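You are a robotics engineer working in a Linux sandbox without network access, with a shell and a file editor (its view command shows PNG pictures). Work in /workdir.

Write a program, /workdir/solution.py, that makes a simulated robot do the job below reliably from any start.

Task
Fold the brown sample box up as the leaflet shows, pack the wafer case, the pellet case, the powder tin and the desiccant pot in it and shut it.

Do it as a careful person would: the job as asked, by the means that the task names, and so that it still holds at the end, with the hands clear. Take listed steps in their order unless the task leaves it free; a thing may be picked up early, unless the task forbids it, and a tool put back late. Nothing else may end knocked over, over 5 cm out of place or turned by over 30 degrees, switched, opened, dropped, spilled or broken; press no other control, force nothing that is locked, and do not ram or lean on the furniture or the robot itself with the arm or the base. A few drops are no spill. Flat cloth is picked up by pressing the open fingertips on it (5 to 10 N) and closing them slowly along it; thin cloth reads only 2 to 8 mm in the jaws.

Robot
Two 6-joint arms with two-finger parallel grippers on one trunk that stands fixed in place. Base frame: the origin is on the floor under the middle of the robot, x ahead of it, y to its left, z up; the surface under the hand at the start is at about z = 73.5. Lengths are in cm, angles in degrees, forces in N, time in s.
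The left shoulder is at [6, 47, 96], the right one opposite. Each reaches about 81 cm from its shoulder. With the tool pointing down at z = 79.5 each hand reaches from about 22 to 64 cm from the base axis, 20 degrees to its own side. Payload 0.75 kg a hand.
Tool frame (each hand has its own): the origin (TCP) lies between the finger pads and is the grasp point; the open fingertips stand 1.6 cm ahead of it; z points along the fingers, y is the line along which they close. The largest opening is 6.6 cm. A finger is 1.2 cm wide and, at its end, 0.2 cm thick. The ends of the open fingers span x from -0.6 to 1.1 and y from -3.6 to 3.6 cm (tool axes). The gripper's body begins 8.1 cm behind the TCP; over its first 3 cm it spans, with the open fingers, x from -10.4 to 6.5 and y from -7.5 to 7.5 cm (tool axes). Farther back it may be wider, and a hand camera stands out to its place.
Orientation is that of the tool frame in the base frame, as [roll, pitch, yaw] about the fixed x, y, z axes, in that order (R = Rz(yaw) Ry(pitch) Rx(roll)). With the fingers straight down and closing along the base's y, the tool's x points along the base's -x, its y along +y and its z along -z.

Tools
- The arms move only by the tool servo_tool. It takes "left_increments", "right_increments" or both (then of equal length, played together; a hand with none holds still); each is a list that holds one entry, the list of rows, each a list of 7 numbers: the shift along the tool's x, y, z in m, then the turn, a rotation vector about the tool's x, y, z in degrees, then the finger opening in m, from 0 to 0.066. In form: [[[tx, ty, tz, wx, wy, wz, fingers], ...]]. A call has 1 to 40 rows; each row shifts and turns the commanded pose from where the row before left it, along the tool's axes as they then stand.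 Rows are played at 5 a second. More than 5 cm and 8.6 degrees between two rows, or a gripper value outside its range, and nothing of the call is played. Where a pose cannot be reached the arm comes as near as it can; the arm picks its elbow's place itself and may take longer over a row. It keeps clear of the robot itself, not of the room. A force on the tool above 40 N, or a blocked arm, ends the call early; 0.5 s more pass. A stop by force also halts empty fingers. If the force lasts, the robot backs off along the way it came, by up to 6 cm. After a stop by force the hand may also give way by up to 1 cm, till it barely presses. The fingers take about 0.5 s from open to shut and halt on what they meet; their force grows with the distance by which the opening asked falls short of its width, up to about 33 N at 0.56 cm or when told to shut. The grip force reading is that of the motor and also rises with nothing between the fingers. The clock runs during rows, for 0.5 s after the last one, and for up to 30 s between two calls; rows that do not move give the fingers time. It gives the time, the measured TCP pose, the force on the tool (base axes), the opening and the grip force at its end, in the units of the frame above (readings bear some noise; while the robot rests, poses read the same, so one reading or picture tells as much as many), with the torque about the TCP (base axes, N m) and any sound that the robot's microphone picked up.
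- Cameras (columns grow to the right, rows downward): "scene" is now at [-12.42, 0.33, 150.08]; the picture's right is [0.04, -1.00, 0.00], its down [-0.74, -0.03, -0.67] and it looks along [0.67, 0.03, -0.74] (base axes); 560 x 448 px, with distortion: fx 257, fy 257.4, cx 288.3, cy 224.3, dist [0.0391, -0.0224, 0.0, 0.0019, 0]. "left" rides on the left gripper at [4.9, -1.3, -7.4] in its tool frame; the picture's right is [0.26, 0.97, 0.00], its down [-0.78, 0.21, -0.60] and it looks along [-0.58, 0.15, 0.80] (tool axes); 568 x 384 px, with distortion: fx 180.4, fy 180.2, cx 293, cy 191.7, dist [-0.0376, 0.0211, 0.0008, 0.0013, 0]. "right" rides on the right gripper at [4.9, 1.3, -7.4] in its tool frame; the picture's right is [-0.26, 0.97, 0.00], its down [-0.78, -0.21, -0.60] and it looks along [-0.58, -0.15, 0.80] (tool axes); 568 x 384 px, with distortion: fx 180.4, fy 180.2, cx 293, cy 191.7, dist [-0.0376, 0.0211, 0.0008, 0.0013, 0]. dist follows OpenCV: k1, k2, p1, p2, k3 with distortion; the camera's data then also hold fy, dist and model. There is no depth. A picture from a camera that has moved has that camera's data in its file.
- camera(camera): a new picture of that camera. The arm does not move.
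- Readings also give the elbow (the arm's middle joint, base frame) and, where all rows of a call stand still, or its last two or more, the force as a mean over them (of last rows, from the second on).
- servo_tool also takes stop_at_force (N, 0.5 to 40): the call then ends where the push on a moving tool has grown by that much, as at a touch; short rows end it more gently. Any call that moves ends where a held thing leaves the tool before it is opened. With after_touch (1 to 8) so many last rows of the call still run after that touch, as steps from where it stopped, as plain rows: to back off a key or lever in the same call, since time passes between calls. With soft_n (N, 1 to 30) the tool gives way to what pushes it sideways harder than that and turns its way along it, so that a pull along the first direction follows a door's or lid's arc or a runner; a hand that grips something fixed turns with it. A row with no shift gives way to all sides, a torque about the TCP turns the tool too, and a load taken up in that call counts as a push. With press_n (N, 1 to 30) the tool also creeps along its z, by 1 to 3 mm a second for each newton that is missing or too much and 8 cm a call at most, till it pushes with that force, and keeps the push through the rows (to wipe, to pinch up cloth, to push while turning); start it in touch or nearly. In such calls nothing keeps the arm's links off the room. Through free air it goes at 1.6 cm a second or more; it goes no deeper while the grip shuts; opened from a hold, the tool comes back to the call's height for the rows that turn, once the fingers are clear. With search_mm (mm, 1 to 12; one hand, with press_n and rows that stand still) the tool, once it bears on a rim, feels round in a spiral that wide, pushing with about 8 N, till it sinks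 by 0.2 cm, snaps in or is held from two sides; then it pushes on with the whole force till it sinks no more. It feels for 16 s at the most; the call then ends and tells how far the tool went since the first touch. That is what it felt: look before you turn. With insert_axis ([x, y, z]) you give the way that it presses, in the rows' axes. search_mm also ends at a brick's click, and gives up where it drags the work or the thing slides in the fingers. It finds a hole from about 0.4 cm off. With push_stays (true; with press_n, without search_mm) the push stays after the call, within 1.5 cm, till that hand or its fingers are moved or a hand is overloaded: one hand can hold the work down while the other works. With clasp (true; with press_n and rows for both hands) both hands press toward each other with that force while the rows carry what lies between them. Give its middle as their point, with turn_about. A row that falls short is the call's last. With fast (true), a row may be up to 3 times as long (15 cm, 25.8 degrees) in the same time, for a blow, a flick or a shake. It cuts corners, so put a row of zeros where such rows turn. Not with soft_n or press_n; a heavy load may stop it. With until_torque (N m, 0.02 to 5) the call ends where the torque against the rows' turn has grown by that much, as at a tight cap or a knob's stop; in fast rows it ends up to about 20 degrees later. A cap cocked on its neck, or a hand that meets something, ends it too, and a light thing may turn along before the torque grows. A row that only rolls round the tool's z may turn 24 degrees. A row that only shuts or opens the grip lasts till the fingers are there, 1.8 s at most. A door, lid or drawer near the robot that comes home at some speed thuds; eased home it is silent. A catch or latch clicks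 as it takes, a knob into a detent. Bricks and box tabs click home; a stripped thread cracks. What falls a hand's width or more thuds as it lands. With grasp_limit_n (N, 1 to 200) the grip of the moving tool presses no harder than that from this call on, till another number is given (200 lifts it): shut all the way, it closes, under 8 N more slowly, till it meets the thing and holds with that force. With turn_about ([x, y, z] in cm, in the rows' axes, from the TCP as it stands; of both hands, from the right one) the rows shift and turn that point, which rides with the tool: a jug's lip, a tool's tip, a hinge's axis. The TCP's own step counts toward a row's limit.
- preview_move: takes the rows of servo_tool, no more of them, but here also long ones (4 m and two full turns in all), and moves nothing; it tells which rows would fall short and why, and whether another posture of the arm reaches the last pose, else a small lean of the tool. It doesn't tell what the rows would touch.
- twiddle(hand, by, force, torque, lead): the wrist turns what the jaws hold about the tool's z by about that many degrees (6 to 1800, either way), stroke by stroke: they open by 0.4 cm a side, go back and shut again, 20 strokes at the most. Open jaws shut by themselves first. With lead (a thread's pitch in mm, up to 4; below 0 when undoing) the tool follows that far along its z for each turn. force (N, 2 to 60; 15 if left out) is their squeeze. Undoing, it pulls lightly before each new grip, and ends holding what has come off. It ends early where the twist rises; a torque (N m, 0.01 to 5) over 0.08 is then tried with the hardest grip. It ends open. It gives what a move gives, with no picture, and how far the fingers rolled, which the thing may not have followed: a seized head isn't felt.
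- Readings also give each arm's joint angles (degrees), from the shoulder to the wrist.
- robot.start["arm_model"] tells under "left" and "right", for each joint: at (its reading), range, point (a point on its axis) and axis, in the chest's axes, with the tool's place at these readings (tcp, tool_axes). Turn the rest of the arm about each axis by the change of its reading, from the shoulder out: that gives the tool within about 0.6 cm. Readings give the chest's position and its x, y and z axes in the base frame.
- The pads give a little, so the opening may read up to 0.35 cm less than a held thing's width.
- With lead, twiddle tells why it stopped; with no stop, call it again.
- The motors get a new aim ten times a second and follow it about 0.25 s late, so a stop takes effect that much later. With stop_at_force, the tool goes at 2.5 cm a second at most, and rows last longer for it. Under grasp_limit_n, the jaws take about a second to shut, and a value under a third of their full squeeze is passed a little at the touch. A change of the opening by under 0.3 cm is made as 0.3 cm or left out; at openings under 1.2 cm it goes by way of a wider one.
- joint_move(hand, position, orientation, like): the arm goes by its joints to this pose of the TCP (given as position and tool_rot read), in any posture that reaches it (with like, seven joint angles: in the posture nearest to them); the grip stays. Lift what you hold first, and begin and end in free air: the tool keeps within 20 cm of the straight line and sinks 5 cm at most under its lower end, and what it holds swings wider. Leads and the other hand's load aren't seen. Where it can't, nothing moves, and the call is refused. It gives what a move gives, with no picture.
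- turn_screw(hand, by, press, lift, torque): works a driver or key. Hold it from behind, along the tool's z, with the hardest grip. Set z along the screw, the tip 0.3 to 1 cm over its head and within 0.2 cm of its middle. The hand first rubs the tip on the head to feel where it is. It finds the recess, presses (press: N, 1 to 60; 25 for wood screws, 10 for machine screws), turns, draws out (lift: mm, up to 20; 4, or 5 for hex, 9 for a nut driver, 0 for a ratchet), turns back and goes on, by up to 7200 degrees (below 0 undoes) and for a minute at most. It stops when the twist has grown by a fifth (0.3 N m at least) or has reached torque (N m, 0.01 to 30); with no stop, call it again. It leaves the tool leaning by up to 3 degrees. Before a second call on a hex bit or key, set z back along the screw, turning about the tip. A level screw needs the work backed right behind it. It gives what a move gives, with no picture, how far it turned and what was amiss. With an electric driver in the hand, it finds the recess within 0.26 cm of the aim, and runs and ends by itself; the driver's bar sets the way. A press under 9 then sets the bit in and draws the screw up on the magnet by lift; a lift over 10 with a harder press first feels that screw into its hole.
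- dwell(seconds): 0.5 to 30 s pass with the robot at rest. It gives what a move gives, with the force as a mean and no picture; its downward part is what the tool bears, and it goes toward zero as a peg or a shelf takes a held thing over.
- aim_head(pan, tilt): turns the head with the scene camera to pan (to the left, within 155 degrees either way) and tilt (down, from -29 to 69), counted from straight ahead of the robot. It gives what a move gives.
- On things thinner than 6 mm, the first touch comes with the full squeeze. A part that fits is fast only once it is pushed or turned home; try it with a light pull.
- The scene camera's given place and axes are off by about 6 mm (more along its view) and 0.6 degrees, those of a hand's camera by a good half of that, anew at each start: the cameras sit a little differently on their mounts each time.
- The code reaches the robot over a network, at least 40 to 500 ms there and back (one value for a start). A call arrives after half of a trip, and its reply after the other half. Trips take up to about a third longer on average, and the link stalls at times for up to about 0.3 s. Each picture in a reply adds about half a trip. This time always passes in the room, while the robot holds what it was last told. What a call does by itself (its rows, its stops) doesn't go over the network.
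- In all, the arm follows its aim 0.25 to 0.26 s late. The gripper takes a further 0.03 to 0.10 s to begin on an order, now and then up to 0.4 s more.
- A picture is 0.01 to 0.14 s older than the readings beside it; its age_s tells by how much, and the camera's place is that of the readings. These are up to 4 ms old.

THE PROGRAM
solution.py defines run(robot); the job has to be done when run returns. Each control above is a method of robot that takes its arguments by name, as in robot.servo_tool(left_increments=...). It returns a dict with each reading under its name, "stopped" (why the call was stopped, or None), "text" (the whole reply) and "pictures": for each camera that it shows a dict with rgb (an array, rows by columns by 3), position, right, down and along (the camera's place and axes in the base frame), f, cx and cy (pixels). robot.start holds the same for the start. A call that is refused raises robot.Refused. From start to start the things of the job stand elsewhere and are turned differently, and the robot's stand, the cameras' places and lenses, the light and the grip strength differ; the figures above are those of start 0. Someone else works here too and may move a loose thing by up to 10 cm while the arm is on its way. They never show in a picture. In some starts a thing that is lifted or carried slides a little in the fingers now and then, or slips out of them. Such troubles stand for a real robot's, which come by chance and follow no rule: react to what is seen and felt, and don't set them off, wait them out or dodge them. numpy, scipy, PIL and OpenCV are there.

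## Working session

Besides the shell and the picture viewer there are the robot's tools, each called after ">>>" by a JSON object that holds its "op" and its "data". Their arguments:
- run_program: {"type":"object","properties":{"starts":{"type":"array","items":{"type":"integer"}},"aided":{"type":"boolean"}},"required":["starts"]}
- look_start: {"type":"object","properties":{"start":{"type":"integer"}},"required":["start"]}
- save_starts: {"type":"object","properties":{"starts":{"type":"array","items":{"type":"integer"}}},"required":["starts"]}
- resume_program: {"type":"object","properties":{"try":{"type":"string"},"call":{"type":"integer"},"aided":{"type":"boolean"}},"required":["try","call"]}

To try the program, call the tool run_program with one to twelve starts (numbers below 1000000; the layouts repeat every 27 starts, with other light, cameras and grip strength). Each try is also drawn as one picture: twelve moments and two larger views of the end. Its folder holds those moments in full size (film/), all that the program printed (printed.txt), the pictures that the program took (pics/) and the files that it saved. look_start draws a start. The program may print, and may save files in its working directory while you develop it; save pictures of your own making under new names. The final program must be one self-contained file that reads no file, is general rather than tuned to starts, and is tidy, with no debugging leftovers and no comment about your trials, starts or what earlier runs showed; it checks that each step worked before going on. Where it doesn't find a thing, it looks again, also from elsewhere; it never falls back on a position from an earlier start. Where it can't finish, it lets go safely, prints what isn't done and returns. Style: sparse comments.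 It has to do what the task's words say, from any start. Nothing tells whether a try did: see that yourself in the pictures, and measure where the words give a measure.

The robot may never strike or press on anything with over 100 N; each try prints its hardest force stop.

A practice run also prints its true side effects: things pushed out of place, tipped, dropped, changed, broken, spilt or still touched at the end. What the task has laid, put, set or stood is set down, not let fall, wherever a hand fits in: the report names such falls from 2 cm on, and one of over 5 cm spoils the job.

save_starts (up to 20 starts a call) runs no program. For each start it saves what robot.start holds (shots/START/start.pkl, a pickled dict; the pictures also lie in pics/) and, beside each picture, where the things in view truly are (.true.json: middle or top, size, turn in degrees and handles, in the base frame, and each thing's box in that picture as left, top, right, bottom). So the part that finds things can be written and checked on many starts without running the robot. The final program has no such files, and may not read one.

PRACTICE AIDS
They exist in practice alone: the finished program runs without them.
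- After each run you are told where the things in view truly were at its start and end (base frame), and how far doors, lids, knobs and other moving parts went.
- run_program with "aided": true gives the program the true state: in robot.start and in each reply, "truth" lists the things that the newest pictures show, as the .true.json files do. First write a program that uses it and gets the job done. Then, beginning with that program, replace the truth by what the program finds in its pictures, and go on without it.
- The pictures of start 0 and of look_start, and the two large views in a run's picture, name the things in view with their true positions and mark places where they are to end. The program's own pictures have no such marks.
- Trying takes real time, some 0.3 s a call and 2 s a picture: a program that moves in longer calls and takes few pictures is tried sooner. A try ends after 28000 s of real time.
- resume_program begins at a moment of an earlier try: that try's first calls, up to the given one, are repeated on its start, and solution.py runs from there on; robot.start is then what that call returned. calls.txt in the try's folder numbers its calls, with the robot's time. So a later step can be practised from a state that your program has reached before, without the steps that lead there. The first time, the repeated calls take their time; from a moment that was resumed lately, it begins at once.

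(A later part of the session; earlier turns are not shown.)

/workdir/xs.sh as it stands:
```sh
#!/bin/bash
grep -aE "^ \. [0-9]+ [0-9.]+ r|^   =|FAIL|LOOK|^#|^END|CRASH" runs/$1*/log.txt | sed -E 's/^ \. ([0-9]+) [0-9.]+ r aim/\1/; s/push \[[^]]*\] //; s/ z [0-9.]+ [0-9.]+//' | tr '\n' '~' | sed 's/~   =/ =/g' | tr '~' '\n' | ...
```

```bash
cd /workdir; awk '/^LOOK 518/{p=1} p' runs/072_start221/log.txt | sed -E 's/^ \. ([0-9]+) [0-9.]+ ([lr]) aim/\1\2/; s/push \[[^]]*\] //; s/ z [0-9.]+ [0-9.]+//' | tr '\n' '~' | sed 's/~   =/ =/g; s/~ : [0-9]*/ :/g' | tr '~' '\n' | cut -c1-150
```

```text
LOOK 518 3 0.55 [42.9 -4.  -0.6] d [-0.3 -0.2 -0.6] back=46/63 lid=50/50 flap=85/25 nFE=84/90 nBE=84/88 fFE=82/90 fBE=84/89
STEP shut_lid call 518 t 962.8
519r [-0.  -6.5  5.1] err [-0.01 -0.12 -0.25] F [ 4.  1. 17.] gap 0.0 19.4 : back=49 fBE=86
520l [-2.    2.03 11.94] err [1.26 1.09 0.44] F [-11.  18.  14.] gap 0.0 19.5 : top=88 inner=91 back=66 lid=60 nBE=96
521r [ 1.5  -4.74 14.68] err [ 2.3  -2.79 -0.18] F [ -7. -15.   2.] gap 6.44 0.1 : flap=39 fBE=94
522l [-2.    0.63 10.65] err [1.72 1.2  0.82] F [-12.  21.  17.] gap 0.0 19.5 : flap=36
523r [ 1.5  -5.07  9.24] err [ 1.62 -1.75 -0.41] F [ 7. -2.  5.] gap 6.51 0.0 : flap=135 nBE=98 nW=89
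524l [1.5 8.1 3.6] err [-0.19  0.02 -0.51] F [-6.  5.  3.] gap 0.0 19.8 : back=46 lid=52 nBE=88 fBE=86
525r [ 1.5  -5.03 11.05] err [-0.15 -0.09 -0.42] F [-7. -8. -0.] gap 4.34 0.1 : flap=70 = back=46 lid=52 flap=70 -6.8
527l [1.5 8.1 3.6] err [-0.   -0.15 -0.36] F [-7.  5.  3.] gap 0.0 19.4
527r [ 1.5  -3.45  9.98] err [-0.72  0.36 -0.97] F [ 8.  8. -3.] gap 3.15 0.0 = back=47 lid=52 flap=70 -6.9
529r [ 1.5  -4.47  6.03] err [-0.56  0.26 -0.53] F [0. 1. 3.] gap 3.36 0.2 : back=47 = back=47 lid=52 flap=70 -6.9
531r [ 1.5  -5.88  6.46] err [-0.31 -0.2  -0.76] F [-7. -8.  1.] gap 4.17 0.0 = back=47 lid=52 flap=70 -6.9
533r [ 1.5  -5.59  5.04] err [-0.36 -0.37 -1.16] F [2. 1. 3.] gap 3.36 0.1
534l [-0. 16. 11.] err [ 0.04  0.2  -0.78] F [ 6. -4. -4.] gap 0.0 19.6
534r [ -0. -10.  13.] err [-0.31 -0.05 -0.82] F [ 9.  7. -2.] gap 3.36 0.0
535l [-3.16 30.   12.  ] err [ 0.22  0.07 -0.3 ] F [ 6. -3. -3.] gap 0.0 19.2
535r [ -2.74 -12.    12.  ] err [-0.1  -0.06 -0.49] F [ 8.  5. -3.] gap 3.36 0.0
LOOK 538 3 0.56 [44.9 -7.   9.6] d [-0.2 -0.1 -0.4] back=48/48 lid=52/52 flap=85/70 nFE=84/90 nBE=84/88 fFE=83/90
STEP shut_lid call 538 t 997.1
539r [-0.  -6.5  5.1] err [-0.01  0.02 -0.26] F [ 4.  0. 18.] gap 0.0 18.6
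540l [-2.    2.03 11.94] err [0.94 0.47 0.46] F [-11.  18.  14.] gap 0.0 19.2 : lid=60 nBE=100 fW=89
541r [ 1.5  -4.74 14.68] err [ 0.29 -0.84 -0.25] F [-10.  -8.   1.] gap 6.54 0.0 : back=69 flap=92 nBE=103 fBE=102
542l [-2.    0.63 10.65] err [1.2  0.26 1.01] F [-7. 13. 15.] gap 0.0 19.6 : flap=101
543r [ 1.5  -5.07  9.24] err [ 1.4  -2.23  0.29] F [ 4. -4.  9.] gap 6.47 0.1 : back=70 flap=128 nBE=107
544l [1.5 8.1 3.6] err [-0.06  0.19 -0.48] F [-7.  6.  2.] gap 0.0 19.6 : back=52 lid=51 nBE=88 fBE=87
545r [ 1.5  -5.03 11.05] err [-0.08 -0.12 -0.38] F [-9. -9. -0.] gap 4.34 0.0 : flap=72 = back=52 lid=51 flap=72 -8.9
547l [1.5 8.1 3.6] err [-0.08  0.09 -0.47] F [-6.  5.  2.] gap 0.0 19.7
547r [ 1.5  -3.45  9.98] err [-0.66  0.46 -1.05] F [10.  6. -4.] gap 3.11 0.0 = back=52 lid=51 flap=72 -9.0
549r [ 1.5  -4.47  6.03] err [-0.48  0.45 -0.68] F [0. 1. 2.] gap 3.43 0.0 = back=53 lid=51 flap=72 -9.1
551r [ 1.5  -5.88  6.46] err [-0.38 -0.08 -0.79] F [-9. -7.  1.] gap 4.23 0.2 = back=53 lid=51 flap=72 -9.1
553r [ 1.5  -5.59  5.04] err [-0.48 -0.35 -1.27] F [1. 0. 3.] gap 3.43 0.1
554l [-0. 16. 11.] err [-0.09  0.14 -0.87] F [ 6. -4. -4.] gap 0.0 19.4
554r [ -0. -10.  13.] err [-0.07 -0.06 -0.7 ] F [10.  6. -4.] gap 3.43 0.0 : flap=70
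555l [ 0.11 30.   12.  ] err [-0.    0.15 -0.39] F [ 6. -3. -4.] gap 0.0 19.4
555r [ -5. -12.  12.] err [-0.01  0.09 -0.3 ] F [ 9.  4. -3.] gap 3.43 0.1
LOOK 558 3 0.46 [45.9 -9.3 13.7] d [-0.2 -0.1 -0.3] back=53/51 lid=51/51 flap=85/70 nFE=84/90 nBE=84/88 nW=92/87 fFE=83/90 fW=92/87
END 1031.3 front=89 top=90 inner=90 back=51 lid=51 flap=70 nS=89 nFE=90 nBE=88 nW=87 fS=89 fFE=90 fBE=87 fW=87 pel[2.9 3.3 1.2] des[ 3.5 -2.5  1.3] wa
```

```bash
cd /workdir && wc -l core.py geo.py eye.py job.py && grep -n "def " job.py
```

```text
  292 core.py
  103 geo.py
  329 eye.py
  827 job.py
 1551 total
11:def anywhere(name, low=.1, high=110):
18:    def __init__(self, robot):
23:    def axes(self):
26:    def across(self, arm, lean=0., tilt=0.):
31:    def along(self, arm, tilt):
36:    def handy(self, v, span):
40:    def rise(self, arm, height):
44:    def withdraw(self, arm):
51:    def part(self):
55:    def aside(self):
60:    def let_go(self):
69:    def scenes(self):
80:    def find_box(self):
91:    def look(self, expected=()):
97:    def survey(self, swing, back, out, height):
110:    def calibrate(self):
126:    def place(self, work):
136:    def prop(self, arm, u, v, tilt, force=18):
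143:    def shift(self, work, within=1.):
174:def side_states(s):
180:def rest(angle):
186:    def pinch_up(self, arm, squeeze, hinge, out, side, length, angle):
219:    def start_flap(self, arm, started, *where):
229:    def go_under(self, arm, edge, out, R, gap, low=0.):
238:    def sweep(self, arm, name, hinge, out, side, length, top, more, early, late):
247:        def arc(a, force, R=None, step=.6, r=length - 1.15):
258:    def fold_flap(self, arm, name, prop, pinch_at, hinge, out, side, length, top, more, early, late):
271:    def fold_side(self, s):
279:    def fold_wing(self, s):
287:    def fold_lid_flap(self):
294:    def fold_ear(self, arm, s, top):
299:        def spot(a):
307:    def nudge(self, s):
311:        def spot(a, clear=.4):
317:    def fold_ears(self, which):
333:    def brace(self):
341:    def stand_side(self):
345:    def on_wall(self, front, top, inner, tilt, gap, force, towards=1, r=3.4, clear=0., step=.8):
351:    def raise_front(self):
357:        def push(front, top, force, gap=6.6, r=1.6, **options):
367:    def roll_front(self):
375:    def roll_again(self):
381:        def push(front, r, tilt, gap, inward, down=0, back=0):
391:    def seat_front(self):
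412:    def locked(self):
416:    def lock_front(self):
451:    def lean_on_ridge(self):
457:    def tuck_ears(self):
469:    def on_lid(self, back, lid, tilt, gap, r, force, clear=0., step=1.2):
475:    def lift_lid(self):
479:        def spot(a):
487:    def take_lid(self):
493:    def raise_back(self):
511:    def astride(self, lid, flap, r, force, gap=None, tilt=None, clear=0., step=1.):
520:    def swing_lid(self):
541:    def tuck_flap(self):
557:    def shut_lid(self):
580:    def __init__(self, robot):
585:    def sight(self, view, name, centre, half, least, scale=.1):
593:    def sweeps(self):
602:    def take_stock(self, scene):
623:    def grip(self, name, arm, direct):
642:    def hold(spot, R):
646:    def lean(self, arm):
649:    def plan(self, name, packing):
658:    def approach(self, name, packing):
678:    def holds(self, arm, name):
681:    def carry(self, name, arm, R, goal, S, height):
683:        def way(p=None, R=None, **options):
686:        def set_down(p):
717:    def clearance(self, spots):
727:    def park(self, name, arm, R):
738:    def make_room(self):
750:    def inside(self, name):
754:    def pack(self, name):
778:    def regroup(self, step):
786:    def until(self, step, *arguments):
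801:    def ready(self):
805:    def run(self):
826:def run(robot):
```

```bash
cd /workdir && diff job_ctx14.py job.py
```

```text
112a113
>         self.eyes.forget()
525,529c526,533
<             self.move((aft, self.take_lid() + [push(70, 12, 46, 6.6, 12.5, 1.5), push(89, 18, 54, 6.6, 12.2, 1.5),
<                                                push(90, 38, 57, 6.6, 11.5, 1.5), push(90, 46, 57, 0, 10.5, 1.5)]))
<         else:      # a lid that has been down is too limp to take the back wall along
<             arc = [push(a, lid, 55, 0, .8, 2) for a in (back, 70, 90)]
<             self.move((aft, [push(back, lid, 55, 0, .8, 0, 7, 3), *arc, Way(push=-V - 7 * UP, rows=3)]))
---
>             ways = self.take_lid() + [push(70, 12, 46, 6.6, 12.5, 1.5), push(89, 18, 54, 6.6, 12.2, 1.5),
>                                       push(90, 38, 57, 6.6, 11.5, 1.5), push(90, 46, 57, 0, 10.5, 1.5)]
>             back, lid, r = 90, 55, 12.3
>         else:      # a lid that has been down is too limp to take the back wall all the way along
>             ways = [push(back, lid, 55, 0, 10.5, 0, 7, 3), push(back, lid, 55, 0, 10.5, 0),
>                     push(62, 60, 55, 0, 10.5, 1), push(70, 66, 55, 0, 10.3, 1.5)]
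>             back, lid, r = 73, 73, 10.8
>         self.move((aft, ways))
531,537c535,539
<                           Way(at(1.5, -12, 16), self.along(fore, 20)), pinch(55, 73, 12.3, (0, 0), 6.6, 12, 4, 2.5)]))
<         if lid < 25:
<             self.move((aft, [push(90, 55, 55, 0, 10.3, 1.8)]))
<         self.move((fore, [pinch(55, 73, 12.3, (0, 1), 6.6, 12), pinch(64, 73, 12.3, (0, 1.5), 6.6, 12)]))
<         self.move((aft, [push(90, 55, 55, 0, 9 if lid < 25 else 1, 0, 1.5),
<                          Way(at(1.5, 11, 9), self.along(aft, 40), step=2), Way(at(1.5, 10, 3.6), step=2),
<                          Way(at(1.5, 8.1, 3.6), push=-V, step=.5)]))
---
>                           Way(at(1.5, -12, 16), self.along(fore, 20)), pinch(55, 73, r, (0, 0), 6.6, 12, 4, 2.5)]))
>         self.move((aft, [push(back, lid, 55, 0, 10.3, 1.8)]))
>         self.move((fore, [pinch(55, 73, r, (0, 1), 6.6, 12), pinch(64, 73, r, (0, 1.5), 6.6, 12)]))
>         self.move((aft, [push(back, lid, 55, 0, 9, 0, 1.5), Way(at(1.5, 11.5, 9), self.along(aft, 40), step=2),
>                          Way(at(1.5, 10.5, 3.6), step=2), Way(at(1.5, 8.1, 3.6), push=-V, step=.5)]))
545,551c547,553
<             bent = pinch(63, 110 + 8 * more, 11.8, (2, 2), step=.25)
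<             self.move((arm, [pinch(62, 60, 12.2, (0, 1.5)), pinch(62, 85, 12, (1.5, 2), step=.3), bent]),
<                       (self.aft, [Way(push=-V, rows=3), Way(self.box.at(1.5, 8.1, 3.6), push=-2 * V, rows=5)]))
<             bent.p = bent.p + V * np.clip((bent.p - arm.tip(bent.point)) @ V, 0, .9)
<             self.move((arm, [bent, pinch(70, 114 + 8 * more, 11.7, (2, 3), step=.5),
<                              pinch(80, 110 + 8 * more, 11.6, (2, 3), step=.5)]))
<             if arm.grip < 5 and np.linalg.norm(arm.tip() - arm.aimed()[0]) < 1.1:
---
>             bent = pinch(61, 120 + 6 * more, 11.4, (2, 2), step=.25)
>             self.move((arm, [pinch(62, 60, 12.2, (0, 1.5)), pinch(61, 88, 11.9, (1.5, 2), step=.3), bent]),
>                       (self.aft, [Way(push=-V, rows=3), Way(push=-2 * V, rows=5)]))
>             bent.p = bent.p + V * np.clip((bent.p - arm.tip(bent.point)) @ V, 0, .6)
>             self.move((arm, [bent, pinch(69, 127 + 6 * more, 11.1, (2, 3), step=.5),
>                              pinch(80, 117 + 6 * more, 11.2, (2, 3), step=.5)]))
>             if arm.grip < 5 and (arm.tip() - arm.aimed()[0])[2] < .65:
```

```bash
cd /workdir && sed -n 1,300p job.py
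```

```text
# ---------------------------------------------------------------- at the table

# For the calibration: how far the camera swings outward, the hand tilts back and outward, and its height.
SURVEY = ((20, 0, 10, 16), (0, -5, 35, 8), (-15, 25, 5, 7), (45, -15, -5, 9),
          (90, 25, 10, 7), (100, -22, 28, 8), (80, 0, 0, 11), (30, 10, 25, 6))
NAMES = {-1: 'near ', 1: 'far '}


def anywhere(name, low=.1, high=110):
    return [{name: a} for a in np.arange(low, high, 9)]


class Bench:
    """The hands, the eyes and the box. The `fore` hand works at the box's front, the `aft` hand at its lid."""

    def __init__(self, robot):
        self.robot, self.body = robot, Body(robot)
        self.eyes, self.move = Eyes(self.body), self.body.move
        self.box, self.doubts, self.tries = None, [], 0

    def axes(self):
        return self.box.axes.T[:2]

    def across(self, arm, lean=0., tilt=0.):
        """Hand axes that close across the box and lean to the arm's own end of it."""
        U, V = self.axes()
        return hand(U, tilt, V if arm is self.aft else -V, lean)

    def along(self, arm, tilt):
        """Hand axes that close along the box and tilt to the arm's own end of it."""
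        U, V = self.axes()
        return hand(V if arm is self.aft else -V, tilt, -U, 0)

    def handy(self, v, span):
        """The u, within `span`, at which the arms reach the box best at v."""
        return np.clip(42 - self.box.at(0, v)[0], -span, span)

    def rise(self, arm, height):
        p = arm.aimed()[0]
        return [Way(rows=2)] * bool(arm.push.any()) + [Way([p[0], p[1], max(p[2], TABLE + height)], give=35)]

    def withdraw(self, arm):
        """Takes a hand up and to its own end of the box. A raised far side is best seen from right above it."""
        v = -12 if arm is self.fore else 30 if self.box.angle['front'] > 78 else 24
        above = self.doubts and 'far side' in self.doubts[0][0] and (self.box.angle['far side'] > 7 or self.tries)
        spot = self.box.at(8 if above else self.handy(v, 3) - 2, v, 12)
        return arm, self.rise(arm, 11) + [Way(spot, self.along(arm, 22), step=4.5, give=35)]

    def part(self):
        self.move(self.withdraw(self.fore), self.withdraw(self.aft), grasp_limit_n=200)
        self.body.settle()

    def aside(self):
        self.move(*[(arm, self.rise(arm, 14) + [Way([32, arm.shoulder[1], 96], DOWN, 6.6, step=4.5, give=30)])
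                    for arm in self.body.arms], grasp_limit_n=200)
        self.body.settle()

    def let_go(self):
        """Eases off, opens the fingers and backs out along them."""
        plans = []
        for arm in self.body.arms:
            p, R = arm.aimed()
            back = 7 * R[:, 2] * (p[2] < TABLE + 20)
            plans.append((arm, [Way(rows=2), Way(gap=arm.opening + 1.5, rows=2), Way(p - back, step=2, give=40)]))
        self.move(*plans)

    def scenes(self):
        """Pictures of the table with the hands aside: straight on, then with the head turned to either side."""
        self.aside()
        yield self.eyes.take(self.eyes.head)[0]
        pan, tilt = self.robot.start['head pan, tilt']
        for swing in 20, -20:
            self.body.call('aim_head', pan=pan + swing, tilt=tilt)
            view = self.eyes.take(self.eyes.head)[0]
            self.body.call('aim_head', pan=pan, tilt=tilt)
            yield view

    def find_box(self):
        for scene in self.scenes():
            if self.box and self.eyes.follow(self.box, [scene], self.doubts, .8):
                return scene
            found = self.eyes.search(scene, self.box, self.doubts[0] if self.doubts else [])
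            if self.eyes.follow(found, [scene], self.doubts):
                self.box = found
                self.fore, self.aft = (self.body.right, self.body.left)[::found.lid]
                return scene
        raise Failed('the box is not to be seen')

    def look(self, expected=()):
        self.box.angle.update(expected)
        if not self.eyes.follow(self.box, self.eyes.take(*self.eyes.holders), self.doubts):
            raise Failed('the box is not where it was')
        return self.box.angle

    def survey(self, swing, back, out, height):
        plans = []
        for arm, v in (self.fore, -9), (self.aft, 21):
            R = turn([arm.sign * out, -back, 0]) @ rz(arm.sign * swing) @ DOWN
            sight = R @ [-.25, 0, 1]
            best = self.box.at(self.handy(v, 6), v) + sight / sight[2] * height
            for p in np.linspace(best, [40, -28 * arm.sign, best[2]], 11):
                if arm.reach(p, R, give=0) is not None:
                    break
            plans.append((arm, [Way(p, R, 6.6, step=4.5)]))
        self.move(*plans)
        return self.eyes.take(*self.body.arms)

    def calibrate(self):
        """Learns where the hands and cameras truly are, from many views of the flat blank."""
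        self.box = None
        self.eyes.forget()
        self.find_box()
        before = self.box.corners()
        views = [view for pose in SURVEY for view in self.survey(*pose)]
        views.append(self.find_box())
        if np.abs(self.box.corners() - before).max() > .4:
            return False
        share = self.eyes.fit(self.box, views, (4, 3, 2, 1.2, .7, .4, .25, .25), learn=True)
        for arm in self.body.arms:
            self.eyes.sight_fingers(arm, [view for view in views if view.holder is arm])
        self.edge = bare_table(views[-1])[2]
        return share > .8

    def place(self, work):
        """Where the box lies best within both arms' reach for a piece of work."""
        x, y, yaw = {'near side': (np.clip(self.edge + 15.5, 43, 48), -3, 0),
                     'far side': (39.2, -6.2, -5),
                     'walls': (41.5, -6.2, -5),
                     'far wing': (41.5, -12.5, 8),
                     'near wing': (np.clip(self.edge + 14.3, 44, 47.3), -16.5, 0),
                     'packing': (42, -4, 0)}[work]
        return Box(x, y * self.box.lid, yaw * self.box.lid, self.box.lid)

    def prop(self, arm, u, v, tilt, force=18):
        """Bears down on the card with shut fingers."""
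        at = self.box.at
        return arm, self.rise(arm, 9) + [Way(at(u, v, 9), self.along(arm, tilt), 0, give=30), Way(rows=2),
                                         Way(at(u, v, 1.5), give=30), Way(at(u, v, CARD + .1), step=.5),
                                         Way(push=-force * UP, rows=4)]

    def shift(self, work, within=1.):
        """Slides the box to its place under two fingertips. An arm that pushes outward jams if it bears hard."""
        goal = self.place(work)
        for _ in range(3):
            if max(np.linalg.norm(goal.at(0, v) - self.box.at(0, v)) for v in (-8, 22)) < within:
                return
            holds = [(arm, self.handy(v, 4), v) for arm, v in ((self.fore, -1 if self.box.angle['front'] else -10.5),
                                                               (self.aft, 20))]
            self.move(*[self.prop(arm, u, v, 17, 7) for arm, u, v in holds])
            boxes = [Box(*pose, goal.lid) for pose in np.linspace(self.box.pose, goal.pose, 6)]
            plans = []
            for arm, u, v in holds:
                path = [box.at(u, v, arm.tip()[2] - TABLE) for box in boxes]
                pull = (path[-1] - path[0]) / max(np.linalg.norm(path[-1] - path[0]), 1)
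                push = (7 - 3 * pull @ unit(path[0] - arm.shoulder)) * (.6 * pull - UP)
                plans.append((arm, [Way(p, self.along(arm, 17), push=push, rows=2, give=30) for p in path] +
                              [Way(push=push, rows=2)]))
            self.move(*plans)
            self.box.pose = goal.pose.copy()
            self.part()
            self.look()


# ---------------------------------------------------------------- folding

FRONT = [dict(front=f, top=t, inner=i) for f, t, i in (
    (.1, .1, .1), (.1, 4, 8), (20, 4, 7), (35, 5, 7), (37, 33, 6), (45, 45, 25), (50, 45, 60), (90, 88, 92))]
LID = [dict(back=b, lid=a) for b, a in (
    (.1, .1), (10, 3), (17, 2), (26, 2), (42, 4), (46, 25), (46, 46), (65, 55), (80, 65), (88, 80), (90, 90))]


def side_states(s):
    """A side that stands up has been bent right over, and so has pressed its ears outward."""
    return [{NAMES[s] + 'side': a, NAMES[s] + 'front ear': ear, NAMES[s] + 'back ear': ear}
            for a in np.arange(.1, 100, 9) for ear in ((-1, -11, -21, -31) if a > 60 else (0,))]


def rest(angle):
    """The angle that a crease springs back to."""
    return .555 * angle - 4.2


class Folding(Bench):
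    def pinch_up(self, arm, squeeze, hinge, out, side, length, angle):
        """One finger stands beside a flat flap's crease, the other takes it by its edge, and the hand tips over."""
        hinge, out, side = self.box.at(*hinge), self.box.axes @ [*out, 0], self.box.axes @ [*side, 0]
        gap, press = min(6.6, length + 2.2), -21 * UP
        R, beside = hand(out, 5.5, side, 0), hinge + (length + .45) * out
        outer, inner = finger(R, out, gap), finger(R, -out, gap)
        self.move((arm, self.rise(arm, 7) + [Way(beside + 7 * UP, R, gap, point=outer),
                                             Way(beside + 1.6 * UP, point=outer),
                                             Way(beside + .8 * UP, step=.4, point=outer)]), grasp_limit_n=200)
        arm.trim()
        self.move((arm, [Way(beside, step=.3, point=outer), Way(push=press, rows=4, point=outer)]))

        # The outer fingertip has to skim the table, to meet an edge that is so thin.
        table, tilt = arm.tip(outer), -.5
        foot = table - gap * out + CARD * UP
        for _ in range(4):
            self.move((arm, [Way(foot, hand(out, tilt, side, 0), push=press, rows=3, point=inner)]))
            foot, excess = arm.tip(inner), arm.tip(outer)[2] - table[2] - .07
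            if abs(excess) < .05:
                break
            tilt += atan2(excess, gap)
        self.move((arm, [Way(gap=length - .5, push=press), Way(push=press, rows=5)]), grasp_limit_n=squeeze)
        inner = finger(R, -out, arm.opening)
        foot, last = arm.tip(inner), -atan2(length * sin(angle), arm.opening - length + length * cos(angle))
        for tilt, rows in zip(np.linspace(tilt, last, 7)[1:], (4, 3, 3, 3, 3, 3)):
            self.move((arm, [Way(foot, hand(out, tilt, side, 0), push=press - 4 * out, rows=rows, point=inner)]))
            if arm.grip < 2:
                break
        held, foot = arm.grip > 2, arm.tip(inner)
        self.move((arm, [Way(push=press / 4, rows=2, point=inner), Way(gap=length + 1.6, point=inner),
                         Way(foot + UP + .4 * out, point=inner), Way(foot + 3 * UP + 1.5 * out, rows=2, point=inner)]))
        return held

    def start_flap(self, arm, started, *where):
        """Creases a flat flap, so that its edge stays off the table; `started` is how it then stands."""
        for squeeze in 9, 7, 11:
            if sum(self.box.angle[name] for name in started) > 7:
                break
            held = self.pinch_up(arm, squeeze, *where)
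            self.part()
            self.look(started if held else ())
        return sum(self.box.angle[name] for name in started) > 7

    def go_under(self, arm, edge, out, R, gap, low=0.):
        """Brings the outer fingertip near a raised edge, and gives the ways that take it underneath."""
        outer, spot = finger(R, out, gap), edge - (.7 * (edge[2] - TABLE) - low) * UP
        beside = spot + 1.2 * out
        self.move((arm, [Way(beside + 6 * UP, R, gap, point=outer), Way(beside + 1.5 * UP, point=outer),
                         Way(beside + .7 * UP, step=.4, point=outer)]))
        arm.trim()
        return [Way(beside, step=.35, point=outer), Way(spot - .7 * out, push=-1.5 * out, step=.5, point=outer)]

    def sweep(self, arm, name, hinge, out, side, length, top, more, early, late):
        """Bends a started flap over to `top` degrees, with `more` force at the last; the hand's tilt and lean go
        from `early` to `late`."""
        hinge, out, side = self.box.at(*hinge), self.box.axes @ [*out, 0], self.box.axes @ [*side, 0]
        R, S = (hand(out, tilt, side, lean) for tilt, lean in (early, late))
        start, low = min(self.box.angle[name], 40), .45 * sin(early[1])
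        gap = 4 * (start < 40)
        outer = finger(R, out, gap)

        def arc(a, force, R=None, step=.6, r=length - 1.15):
            normal = cos(a) * UP - sin(a) * out
            return Way(hinge + (.12 + low * abs(cos(a))) * UP + r * (cos(a) * out + sin(a) * UP) - .12 * normal, R,
                       push=force * normal, step=step, point=outer)
        ways = self.go_under(arm, hinge + length * (cos(start) * out + sin(start) * UP), out, R, gap, low)
        self.move((arm, ways + [arc(22, 3, step=.5, r=length - .9), arc(38, 4), arc(60, 4, S)]))
        self.move((arm, [arc(a, 5) for a in np.linspace(60, top - 24, 6)[1:]] +
                   [arc(top, 5 + more, step=.4), arc(top, 5 + more)]), firm=True)
        back = [arc(a, force, step=1.5) for a, force in zip(np.linspace(top, rest(top) - 25, 5)[1:], (2, 1, 0, 0))]
        self.move((arm, back + [Way(back[-1].p + 5 * UP, point=outer)]))

    def fold_flap(self, arm, name, prop, pinch_at, hinge, out, side, length, top, more, early, late):
        """Starts a flap if it lies flat, then bends it far enough over to stand by itself; gives its angle."""
        if not self.start_flap(arm, {name: 14}, pinch_at, out, side, length, 37):
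            return 0
        A = self.box.axes
        over = self.box.at(*np.add(hinge, np.multiply(out, length - 1)), 7)
        self.move((arm, [Way(over, hand(A @ [*out, 0], early[0], A @ [*side, 0], early[1]))]))
        self.move(self.prop(self.aft if arm is self.fore else self.fore, *prop))
        self.sweep(arm, name, hinge, out, side, length, top, more, early, late)
        self.move(self.withdraw(arm))
        self.part()
        return self.look(min(self.doubts[0], key=lambda state: abs(state[name] - rest(top - 8))))[name]

    def fold_side(self, s):
        name = NAMES[s] + 'side'
        self.doubts = [side_states(s)]
        self.shift(name)
        tilts = ((22, 28), (10, 25)) if s > 0 else ((26, 5), (5, 15))
        return self.fold_flap(self.fore, name, (-2 * s, 5, 35), (8.1 * s, -5.5), (8.1 * s, -4.5), (s, 0), (0, -1),
                              4.85, 156, 13, *tilts) > 68

    def fold_wing(self, s):
        name = NAMES[s] + 'wing'
        self.doubts = [anywhere(name)]
        self.shift(name)
        tilts = ((22, 28), (10, 28)) if s > 0 else ((26, 10), (8, 20))
        return self.fold_flap(self.aft, name, (-2.5 * s, 16.5, 22, 22), (7.75 * s, 23), (7.75 * s, 23), (s, 0), (0, 1),
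                              3.95, 178, 7, *tilts) > 88 - 2 * self.tries

    def fold_lid_flap(self):
        """Leaves the flap short of square, so that its spring holds the lid shut."""
        self.doubts = [anywhere('flap')]
        self.shift('near wing', 2)
        return self.fold_flap(self.aft, 'flap', (0, 15, 22, 22), (-3, 26.7), (-3, 26.7), (0, 1), (-1, 0),
                              3.98, 110, 0, (30, 0), (28, 0)) > 46

    def fold_ear(self, arm, s, top):
        end, name = (1, NAMES[s] + 'back ear') if arm is self.aft else (-1, NAMES[s] + 'front ear')
        side = {NAMES[s] + 'side': max(self.box.angle[NAMES[s] + 'side'], 80)}
        start = 50 if self.box.angle[name] > 70 else -60

        def spot(a):
            return self.box.on(name, [s * 11.1, end * 11.4, -.5], **side, **{name: a})
```

```bash
cd /workdir && sed -n 300,580p job.py
```

```text
            return self.box.on(name, [s * 11.1, end * 11.4, -.5], **side, **{name: a})
        ways = self.rise(arm, 8) + [Way(spot(start) + 5 * UP, self.across(arm, 30, -15 if s > 0 else 0), 0),
                                    Way(spot(start), step=1.5)]
        self.move((arm, ways + [Way(spot(a), step=1.2) for a in np.arange(top, start, -21)[::-1]]))
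        self.move((arm, [Way(spot(a), step=2) for a in np.linspace(150, 65, 5)] + [Way(spot(65) + 5 * UP)]))
        self.box.angle[name] = 84

    def nudge(self, s):
        """Takes up the slack that folding the ears has left in a side's crease."""
        name = NAMES[s] + 'side'

        def spot(a, clear=.4):
            return self.box.on(name, [s * 12, -4.5, -clear], **{name: a})
        self.move((self.fore, self.rise(self.fore, 8) + [
            Way(spot(55, 2.6) + 5 * UP, self.across(self.fore, 25, -6 * s), 0), Way(spot(55, 2.6) + UP, step=1.5),
            Way(spot(75), step=1.5), Way(spot(97), step=.6), Way(spot(65, 1), step=1), Way(spot(65, 1) + 5 * UP)]))

    def fold_ears(self, which):
        names = {s: NAMES[s] + which + ' ear' for s in (1, -1)}
        self.doubts = [anywhere(side + 'side', 55, 100) for side in NAMES.values()]
        self.doubts += [anywhere(name, -36.1, 100) for name in names.values()]
        self.shift('walls', 1.5)
        back = which == 'back'
        self.move(self.prop(self.fore, 0, -5, 35) if back else self.prop(self.aft, 0, 3.3, 35))
        for s, name in names.items():
            if self.box.angle[name] < 60:
                self.fold_ear(self.aft if back else self.fore, s, 170)
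                if not back:
                    self.nudge(s)
        self.part()
        angle = self.look()
        return min(angle[name] for name in names.values()) >= 60

    def brace(self):
        """Clamps the near side and bears down, which holds the box and stops the front wall."""
        arm, at = self.aft, self.box.at
        self.move((arm, self.rise(arm, 9) + [
            Way(at(-10, 2, 8), self.across(arm, 32, -15), 5), Way(at(-8.9, 1, 2.8), step=1.5),
            Way(at(-8.4, .5, 1.3), gap=3, rows=2), Way(gap=0, rows=6), Way(rows=2),
            Way(at(-8.2, .5, .6), push=-18 * UP, rows=4)]), grasp_limit_n=25)

    def stand_side(self):
        arm = self.aft
        self.move((arm, [Way(self.box.at(-8.1, .5, .6), self.across(arm, 32, 1), push=arm.push, rows=6)]))

    def on_wall(self, front, top, inner, tilt, gap, force, towards=1, r=3.4, clear=0., step=.8):
        """A fingertip on the outer face of the inner wall, r from its crease."""
        V, R, a = self.axes()[1], self.along(self.fore, tilt), front + top + inner
        return Way(self.box.on('inner', [3.5, -13.2 - r, -.25 - clear], front=front, top=top, inner=inner), R, gap,
                   force * (cos(a) * UP + sin(a) * V), step=step, point=finger(R, towards * V, gap))

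    def raise_front(self):
        """Lifts the front wall by the inner wall's edge, and creases the wall's top.

        A short lever sees to it that the top's crease gives, and not the inner wall's beside it."""
        arm, at, V = self.fore, self.box.at, self.axes()[1]

        def push(front, top, force, gap=6.6, r=1.6, **options):
            return self.on_wall(front, top, 11, 32, gap, force, -1, r, **options)
        ways = self.go_under(arm, self.box.on('inner', [3.5, -17.8, -CARD / 2]), -V, self.along(arm, 32), 4)
        self.move((arm, ways + [push(8, 2, 1, 4, 3.6), push(24, 3, 1, 4, 2.8), push(45, 4, 1.5, 5), push(78, 6, 2)]))
        self.stand_side()
        self.move((arm, [push(90, 20, 6, step=.4), push(90, 52, 7, step=.4)]))
        self.move((arm, [push(90, 72, 8, step=.3), push(89, 92, 9, step=.3), push(89, 92, 9)]))
        self.move((arm, [push(88, 55, 1), push(75, 40, 0, step=1.2), push(36, 36, 0, clear=1, step=1.5),
                         push(36, 36, 0, r=6.5, clear=1, step=2), Way(at(3.5, -18, 10))]))

    def roll_front(self):
        """Rolls the inner wall over the ears and down, till the fingers are astride the double wall."""
        arm, push = self.fore, self.on_wall
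        self.move((arm, [push(40, 30, 10, 42, 4.5, 0, clear=2, step=2), push(47, 40, 10, 42, 4.5, 0),
                         push(70, 50, 12, 40, 5, 2), push(88, 55, 15, 32, 6, 4)]), grasp_limit_n=200)
        for way in push(88, 80, 20, 20, 6, 6), push(85, 90, 35, 10, 5, 7), push(87, 90, 58, 3, 3.2, 7):
            self.move((arm, [way]))

    def roll_again(self):
        """The same for an inner wall that is bent already: the fingers hold it open till the front wall is up.

        Else it would drag an ear inward and stay stuck on it."""
        arm, V, front = self.fore, self.axes()[1], self.box.angle['front']

        def push(front, r, tilt, gap, inward, down=0, back=0):
            R = self.along(arm, tilt)
            return Way(self.box.on('front', [3.5, -7.68 - r, -.15], front=front) - back * R[:, 2], R, gap,
                       inward * V - down * UP, step=2 if back else .6, rows=3, point=finger(R, -V, gap))
        self.move((arm, [push(front - 14, 3.8, 22, 6.6, 0, back=7), push(front - 14, 3.8, 22, 6.6, 0, back=.2),
                         push(front, 4, 20, 4.2, 1), push(90, 4.6, 12, 3.8, 7)]), grasp_limit_n=200)
        for way in (push(90, 4.6, 12, 6.6, 7), push(90, 4.6, 55, 6.6, 7), push(90, 2.8, 44, 5, 5),
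                    push(88, 2.4, 16, 4.6, 2, 5), push(87, 2.1, 3, 3.2, 0, 6)):
            self.move((arm, [way]))

    def seat_front(self):
        """Squeezes the double wall by its foot, and presses it down till its tabs click into their slots.

        The inner wall goes down if the outer pad slips, or else as the hand tilts."""
        arm, at, V, heard = self.fore, self.box.at, self.axes()[1], self.body.clicks
        R, lift, press = self.along(arm, 0), 2 * V + 3 * UP, 2 * V - 22 * UP
        if arm.opening > 2.8:      # the inner wall may be stuck on the ears, and only a squeeze takes it past them
            self.move((arm, [Way(at(3.5, -7.1, 2.4), R, 1.3, -5 * UP, rows=6), Way(push=-5 * UP, rows=2)]))
        for squeeze, tilt in (14, 0), (200, -15), (200, -15):
            if arm.opening > 3 or self.body.clicks >= heard + 2:
                break
            if arm.opening > 1.3:
                self.move((arm, [Way(at(3.5, -6.8, .9), R, 2.8, rows=2, step=.6)]))
            self.move((arm, [Way(at(3.5, -7.33, 1), R, 0, 2 * V, rows=4), Way(at(3.5, -7.33, 1.7), push=lift, rows=3),
                             Way(push=lift, rows=2)]), grasp_limit_n=200)
            if arm.opening < 1.3:
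                self.move((arm, [Way(at(3.5, -7.33, .8), push=press, rows=6),
                                 Way(R=self.along(arm, tilt), push=press, rows=6, point=np.zeros(3))]),
                          firm=True, grasp_limit_n=squeeze)
        self.move((arm, [Way(push=-4 * UP, rows=2), Way(gap=arm.opening + 2, rows=4), Way(at(3.5, -7.33, 8))]))

    def locked(self):
        angle = self.box.angle
        return angle['front'] > 78 and angle['top'] + angle['inner'] > 150

    def lock_front(self):
        arm, locked = self.fore, self.locked()
        self.doubts = [FRONT] + [anywhere(side + 'side', 45, 100) for side in NAMES.values()]
        if self.box.angle['front'] < 12:
            self.shift('walls', 1.5)
            if not self.start_flap(arm, FRONT[1], (0, -13.2), (0, -1), (-1, 0), 4.6, 42):
                return False
        self.move((arm, [Way(self.box.at(3.5, -19, 10), self.along(arm, 32))]))
        self.brace()
        rolled = self.tries > 0 and self.box.angle['top'] + self.box.angle['inner'] > 70
        if self.box.angle['top'] < 20 and not rolled:
            self.raise_front()
            if self.look(FRONT[4])['front'] < 25:
                return False
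        else:
            self.stand_side()
        if locked:
            self.move((arm, [Way(self.box.at(3.5, -7.33, 9), self.along(arm, 0), 2.6),
                             Way(self.box.at(3.5, -7.33, 3), step=1)]))
        elif rolled:
            self.roll_again()
        else:
            self.move((arm, [Way(self.box.at(3.5, -19, 7), self.along(arm, 40))]))
            self.roll_front()
        self.seat_front()
        if self.body.clicks or locked:
            self.move((arm, [Way(self.box.at(1.5, -7.15, 7), self.across(arm, 3), 5),
                             Way(self.box.at(1.5, -7.15, 5), step=.5),
                             Way(push=-24 * UP, rows=6), Way(push=-24 * UP, rows=2)]), firm=True)
        self.move(self.withdraw(arm))
        self.move((self.aft, [Way(rows=2), Way(gap=3, rows=2), Way(self.box.at(-8.1, 3, 9))]))
        self.part()
        self.look({**FRONT[-1], 'near side': 88, 'far side': 88})
        return self.locked() and (self.body.clicks >= 2 or locked)

    def lean_on_ridge(self):
        at, V = self.box.at, self.axes()[1]
        self.move((self.fore, self.rise(self.fore, 8) + [
            Way(at(0, -7, 7.5), self.along(self.fore, 46), 0), Way(at(0, -6.5, 6), step=1),
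            Way(at(0, -6.5, 5.1), step=.4), Way(push=2 * V - 16 * UP, rows=4)]))

    def tuck_ears(self):
        """Bends the back ears square, now that the sides are firm, to make way for the back wall."""
        self.doubts = []
        if not self.box.angle['back']:
            self.shift('packing')
        self.lean_on_ridge()
        for s in 1, -1:
            self.fold_ear(self.aft, s, 173)
        self.part()
        self.look()
        return True

    def on_lid(self, back, lid, tilt, gap, r, force, clear=0., step=1.2):
        """The lower fingertip on the outer face of the lid, r from its crease."""
        V, R, a = self.axes()[1], self.along(self.aft, tilt), back + lid
        return Way(self.box.on('lid', [-2, 12.4 + r, -.25 - clear], back=back, lid=lid), R, gap,
                   force * (cos(a) * UP - sin(a) * V), step=step, point=finger(R, V, gap))

    def lift_lid(self):
        """Lifts the lid by its near wing, so that it stays off the table."""
        arm, V = self.aft, self.axes()[1]

        def spot(a):
            return self.box.on('near wing', [-9.4, 21.5, 0], back=.78 * a, lid=.22 * a, **{'near wing': 93})
        lift = [Way(spot(a), self.across(arm, 10 - a / 2, 4), push=1.5 * UP, step=1) for a in (10, 25, 40, 52)]
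        self.move((arm, [Way(spot(0) + 8 * UP, self.across(arm, 10, 4), 3), Way(spot(0), step=1.5),
                         Way(gap=0, rows=4), Way(rows=2), *lift]), grasp_limit_n=8)
        self.move((arm, [Way(spot(22), self.across(arm, 0, 4), step=1.5), Way(gap=3, rows=2),
                         Way(spot(22) + 7 * UP - 2 * V), Way(self.box.at(0, 31, 15), self.along(arm, 30))]))

    def take_lid(self):
        """Ways that get the raised end of the lid between the aft hand's fingers, and push it half way up."""
        back, lid = self.box.angle['back'], self.box.angle['lid']
        return ([self.on_lid(back, lid, 40, 6.6, r, 0, 1, 2.5) for r in (22, 12.8)] +
                [self.on_lid(a, 9, 42, 6.6, 12.6, 1) for a in np.arange(54, back + 6, -15)[::-1]])

    def raise_back(self):
        at, V, fore, aft, push = self.box.at, self.axes()[1], self.fore, self.aft, self.on_lid
        self.doubts = [LID]
        self.move((fore, [Way(at(0, -7.33, 9), self.along(fore, -3), 2.6), Way(at(0, -7.33, 3.6), step=1.5),
                          Way(gap=0, rows=4), Way(rows=2), Way(push=3 * V - 15 * UP, rows=4)]), grasp_limit_n=30)
        if self.box.angle['back'] + self.box.angle['lid'] < 10:
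            self.lift_lid()
            self.look(LID[1])
        if self.box.angle['back'] + self.box.angle['lid'] >= 10:
            self.move((aft, self.take_lid() + [push(73, 13, 42, 6.6, 12.6, 1), push(89, 16, 42, 6.6, 12.6, 1)]),
                      grasp_limit_n=200)
            self.move((aft, [push(68, 12, 40, 6.6, 13, 0, step=2), push(41, 3, 40, 6.6, 13, 0, 1, 2),
                             push(41, 3, 40, 6.6, 22, 0, 1, 2)]))
            self.box.angle.update(LID[4])
        self.move((fore, [Way(rows=2), Way(gap=2.6, rows=2)]))
        self.part()
        return self.look()['back'] > 20

    def astride(self, lid, flap, r, force, gap=None, tilt=None, clear=0., step=1.):
        """One fingertip on the lid, r from its crease, the other on the flap."""
        V = self.axes()[1]
        top = self.box.on('lid', [1.5, 12.4 + r, -.15], back=89, lid=lid)
        span = top - self.box.on('flap', [1.5, 29.5, -.15], back=89, lid=lid, flap=flap)
        gap = np.linalg.norm(span) if gap is None else gap
        R = self.along(self.fore, atan2(span[2], span @ V) if tilt is None else tilt)
        return Way(top + clear * (UP - V / 7), R, gap, force[0] * V - force[1] * UP, step=step, point=finger(R, V, gap))

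    def swing_lid(self):
        """The aft hand swings the lid over and hands it to the fore hand, then stands behind the back wall."""
        at, V, fore, aft, push, pinch = self.box.at, self.axes()[1], self.fore, self.aft, self.on_lid, self.astride
        back, lid = self.box.angle['back'], self.box.angle['lid']
        self.lean_on_ridge()
        if lid < 25:
            ways = self.take_lid() + [push(70, 12, 46, 6.6, 12.5, 1.5), push(89, 18, 54, 6.6, 12.2, 1.5),
                                      push(90, 38, 57, 6.6, 11.5, 1.5), push(90, 46, 57, 0, 10.5, 1.5)]
            back, lid, r = 90, 55, 12.3
        else:      # a lid that has been down is too limp to take the back wall all the way along
            ways = [push(back, lid, 55, 0, 10.5, 0, 7, 3), push(back, lid, 55, 0, 10.5, 0),
                    push(62, 60, 55, 0, 10.5, 1), push(70, 66, 55, 0, 10.3, 1.5)]
            back, lid, r = 73, 73, 10.8
        self.move((aft, ways))
        self.move((fore, [Way(rows=2), Way(at(0, -7.5, 7), step=1), Way(at(0, -11, 8)),
                          Way(at(1.5, -12, 16), self.along(fore, 20)), pinch(55, 73, r, (0, 0), 6.6, 12, 4, 2.5)]))
        self.move((aft, [push(back, lid, 55, 0, 10.3, 1.8)]))
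        self.move((fore, [pinch(55, 73, r, (0, 1), 6.6, 12), pinch(64, 73, r, (0, 1.5), 6.6, 12)]))
        self.move((aft, [push(back, lid, 55, 0, 9, 0, 1.5), Way(at(1.5, 11.5, 9), self.along(aft, 40), step=2),
                         Way(at(1.5, 10.5, 3.6), step=2), Way(at(1.5, 8.1, 3.6), push=-V, step=.5)]))

    def tuck_flap(self):
        """Bends the flap in from above, and lowers the lid till the flap's end is behind the front wall."""
        arm, V, pinch = self.fore, self.axes()[1], self.astride
        for more in 0, 1, 2:
            self.move((arm, [pinch(62, 60, 12.2, (0, 1.5), gap, -3 - 5 * more) for gap in (6.6, 6.6, 4.3, 4.3)]),
                      grasp_limit_n=200)
            bent = pinch(61, 120 + 6 * more, 11.4, (2, 2), step=.25)
            self.move((arm, [pinch(62, 60, 12.2, (0, 1.5)), pinch(61, 88, 11.9, (1.5, 2), step=.3), bent]),
                      (self.aft, [Way(push=-V, rows=3), Way(push=-2 * V, rows=5)]))
            bent.p = bent.p + V * np.clip((bent.p - arm.tip(bent.point)) @ V, 0, .6)
            self.move((arm, [bent, pinch(69, 127 + 6 * more, 11.1, (2, 3), step=.5),
                             pinch(80, 117 + 6 * more, 11.2, (2, 3), step=.5)]))
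            if arm.grip < 5 and (arm.tip() - arm.aimed()[0])[2] < .65:
                return self.move((arm, [pinch(82, 90, 11.6, (1, 3), 4.2, 18), pinch(84, 90, 11.6, (0, 4), 4.2, 0)]))
        raise Failed('the flap does not go in')

    def shut_lid(self):
        self.doubts, press = [LID], self.astride
        if self.box.angle['back'] + self.box.angle['lid'] < 155:
            self.swing_lid()
            self.tuck_flap()
        else:
            self.move((self.fore, [press(84, 90, 11.6, (0, 0), 3.4, 0, 4, 3)]))
        self.move((self.fore, [press(85, 90, 11.6, (0, 4), 3.4, 0), press(91, 90, 11.6, (0, 8), 3.4, 0, step=.4),
                               press(91, 90, 11.6, (0, 8), 3.4, 0)]))
        self.move((self.fore, [Way(rows=2), Way(self.box.at(0, -10, 13))]),
                  (self.aft, [Way(rows=2), Way(self.box.at(0, 16, 11))]))
        self.part()
        angle = self.look({**LID[-1], 'flap': 85})
        return angle['back'] + angle['lid'] > 175 - self.tries


# ---------------------------------------------------------------- packing

GRIP = TIP - [0, 0, .7]
SLOTS = ((-2.8, 3.7), (3.2, 3.7), (-2.8, -2.3), (3.2, -2.3))


class Packing(Bench):
    def __init__(self, robot):
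```

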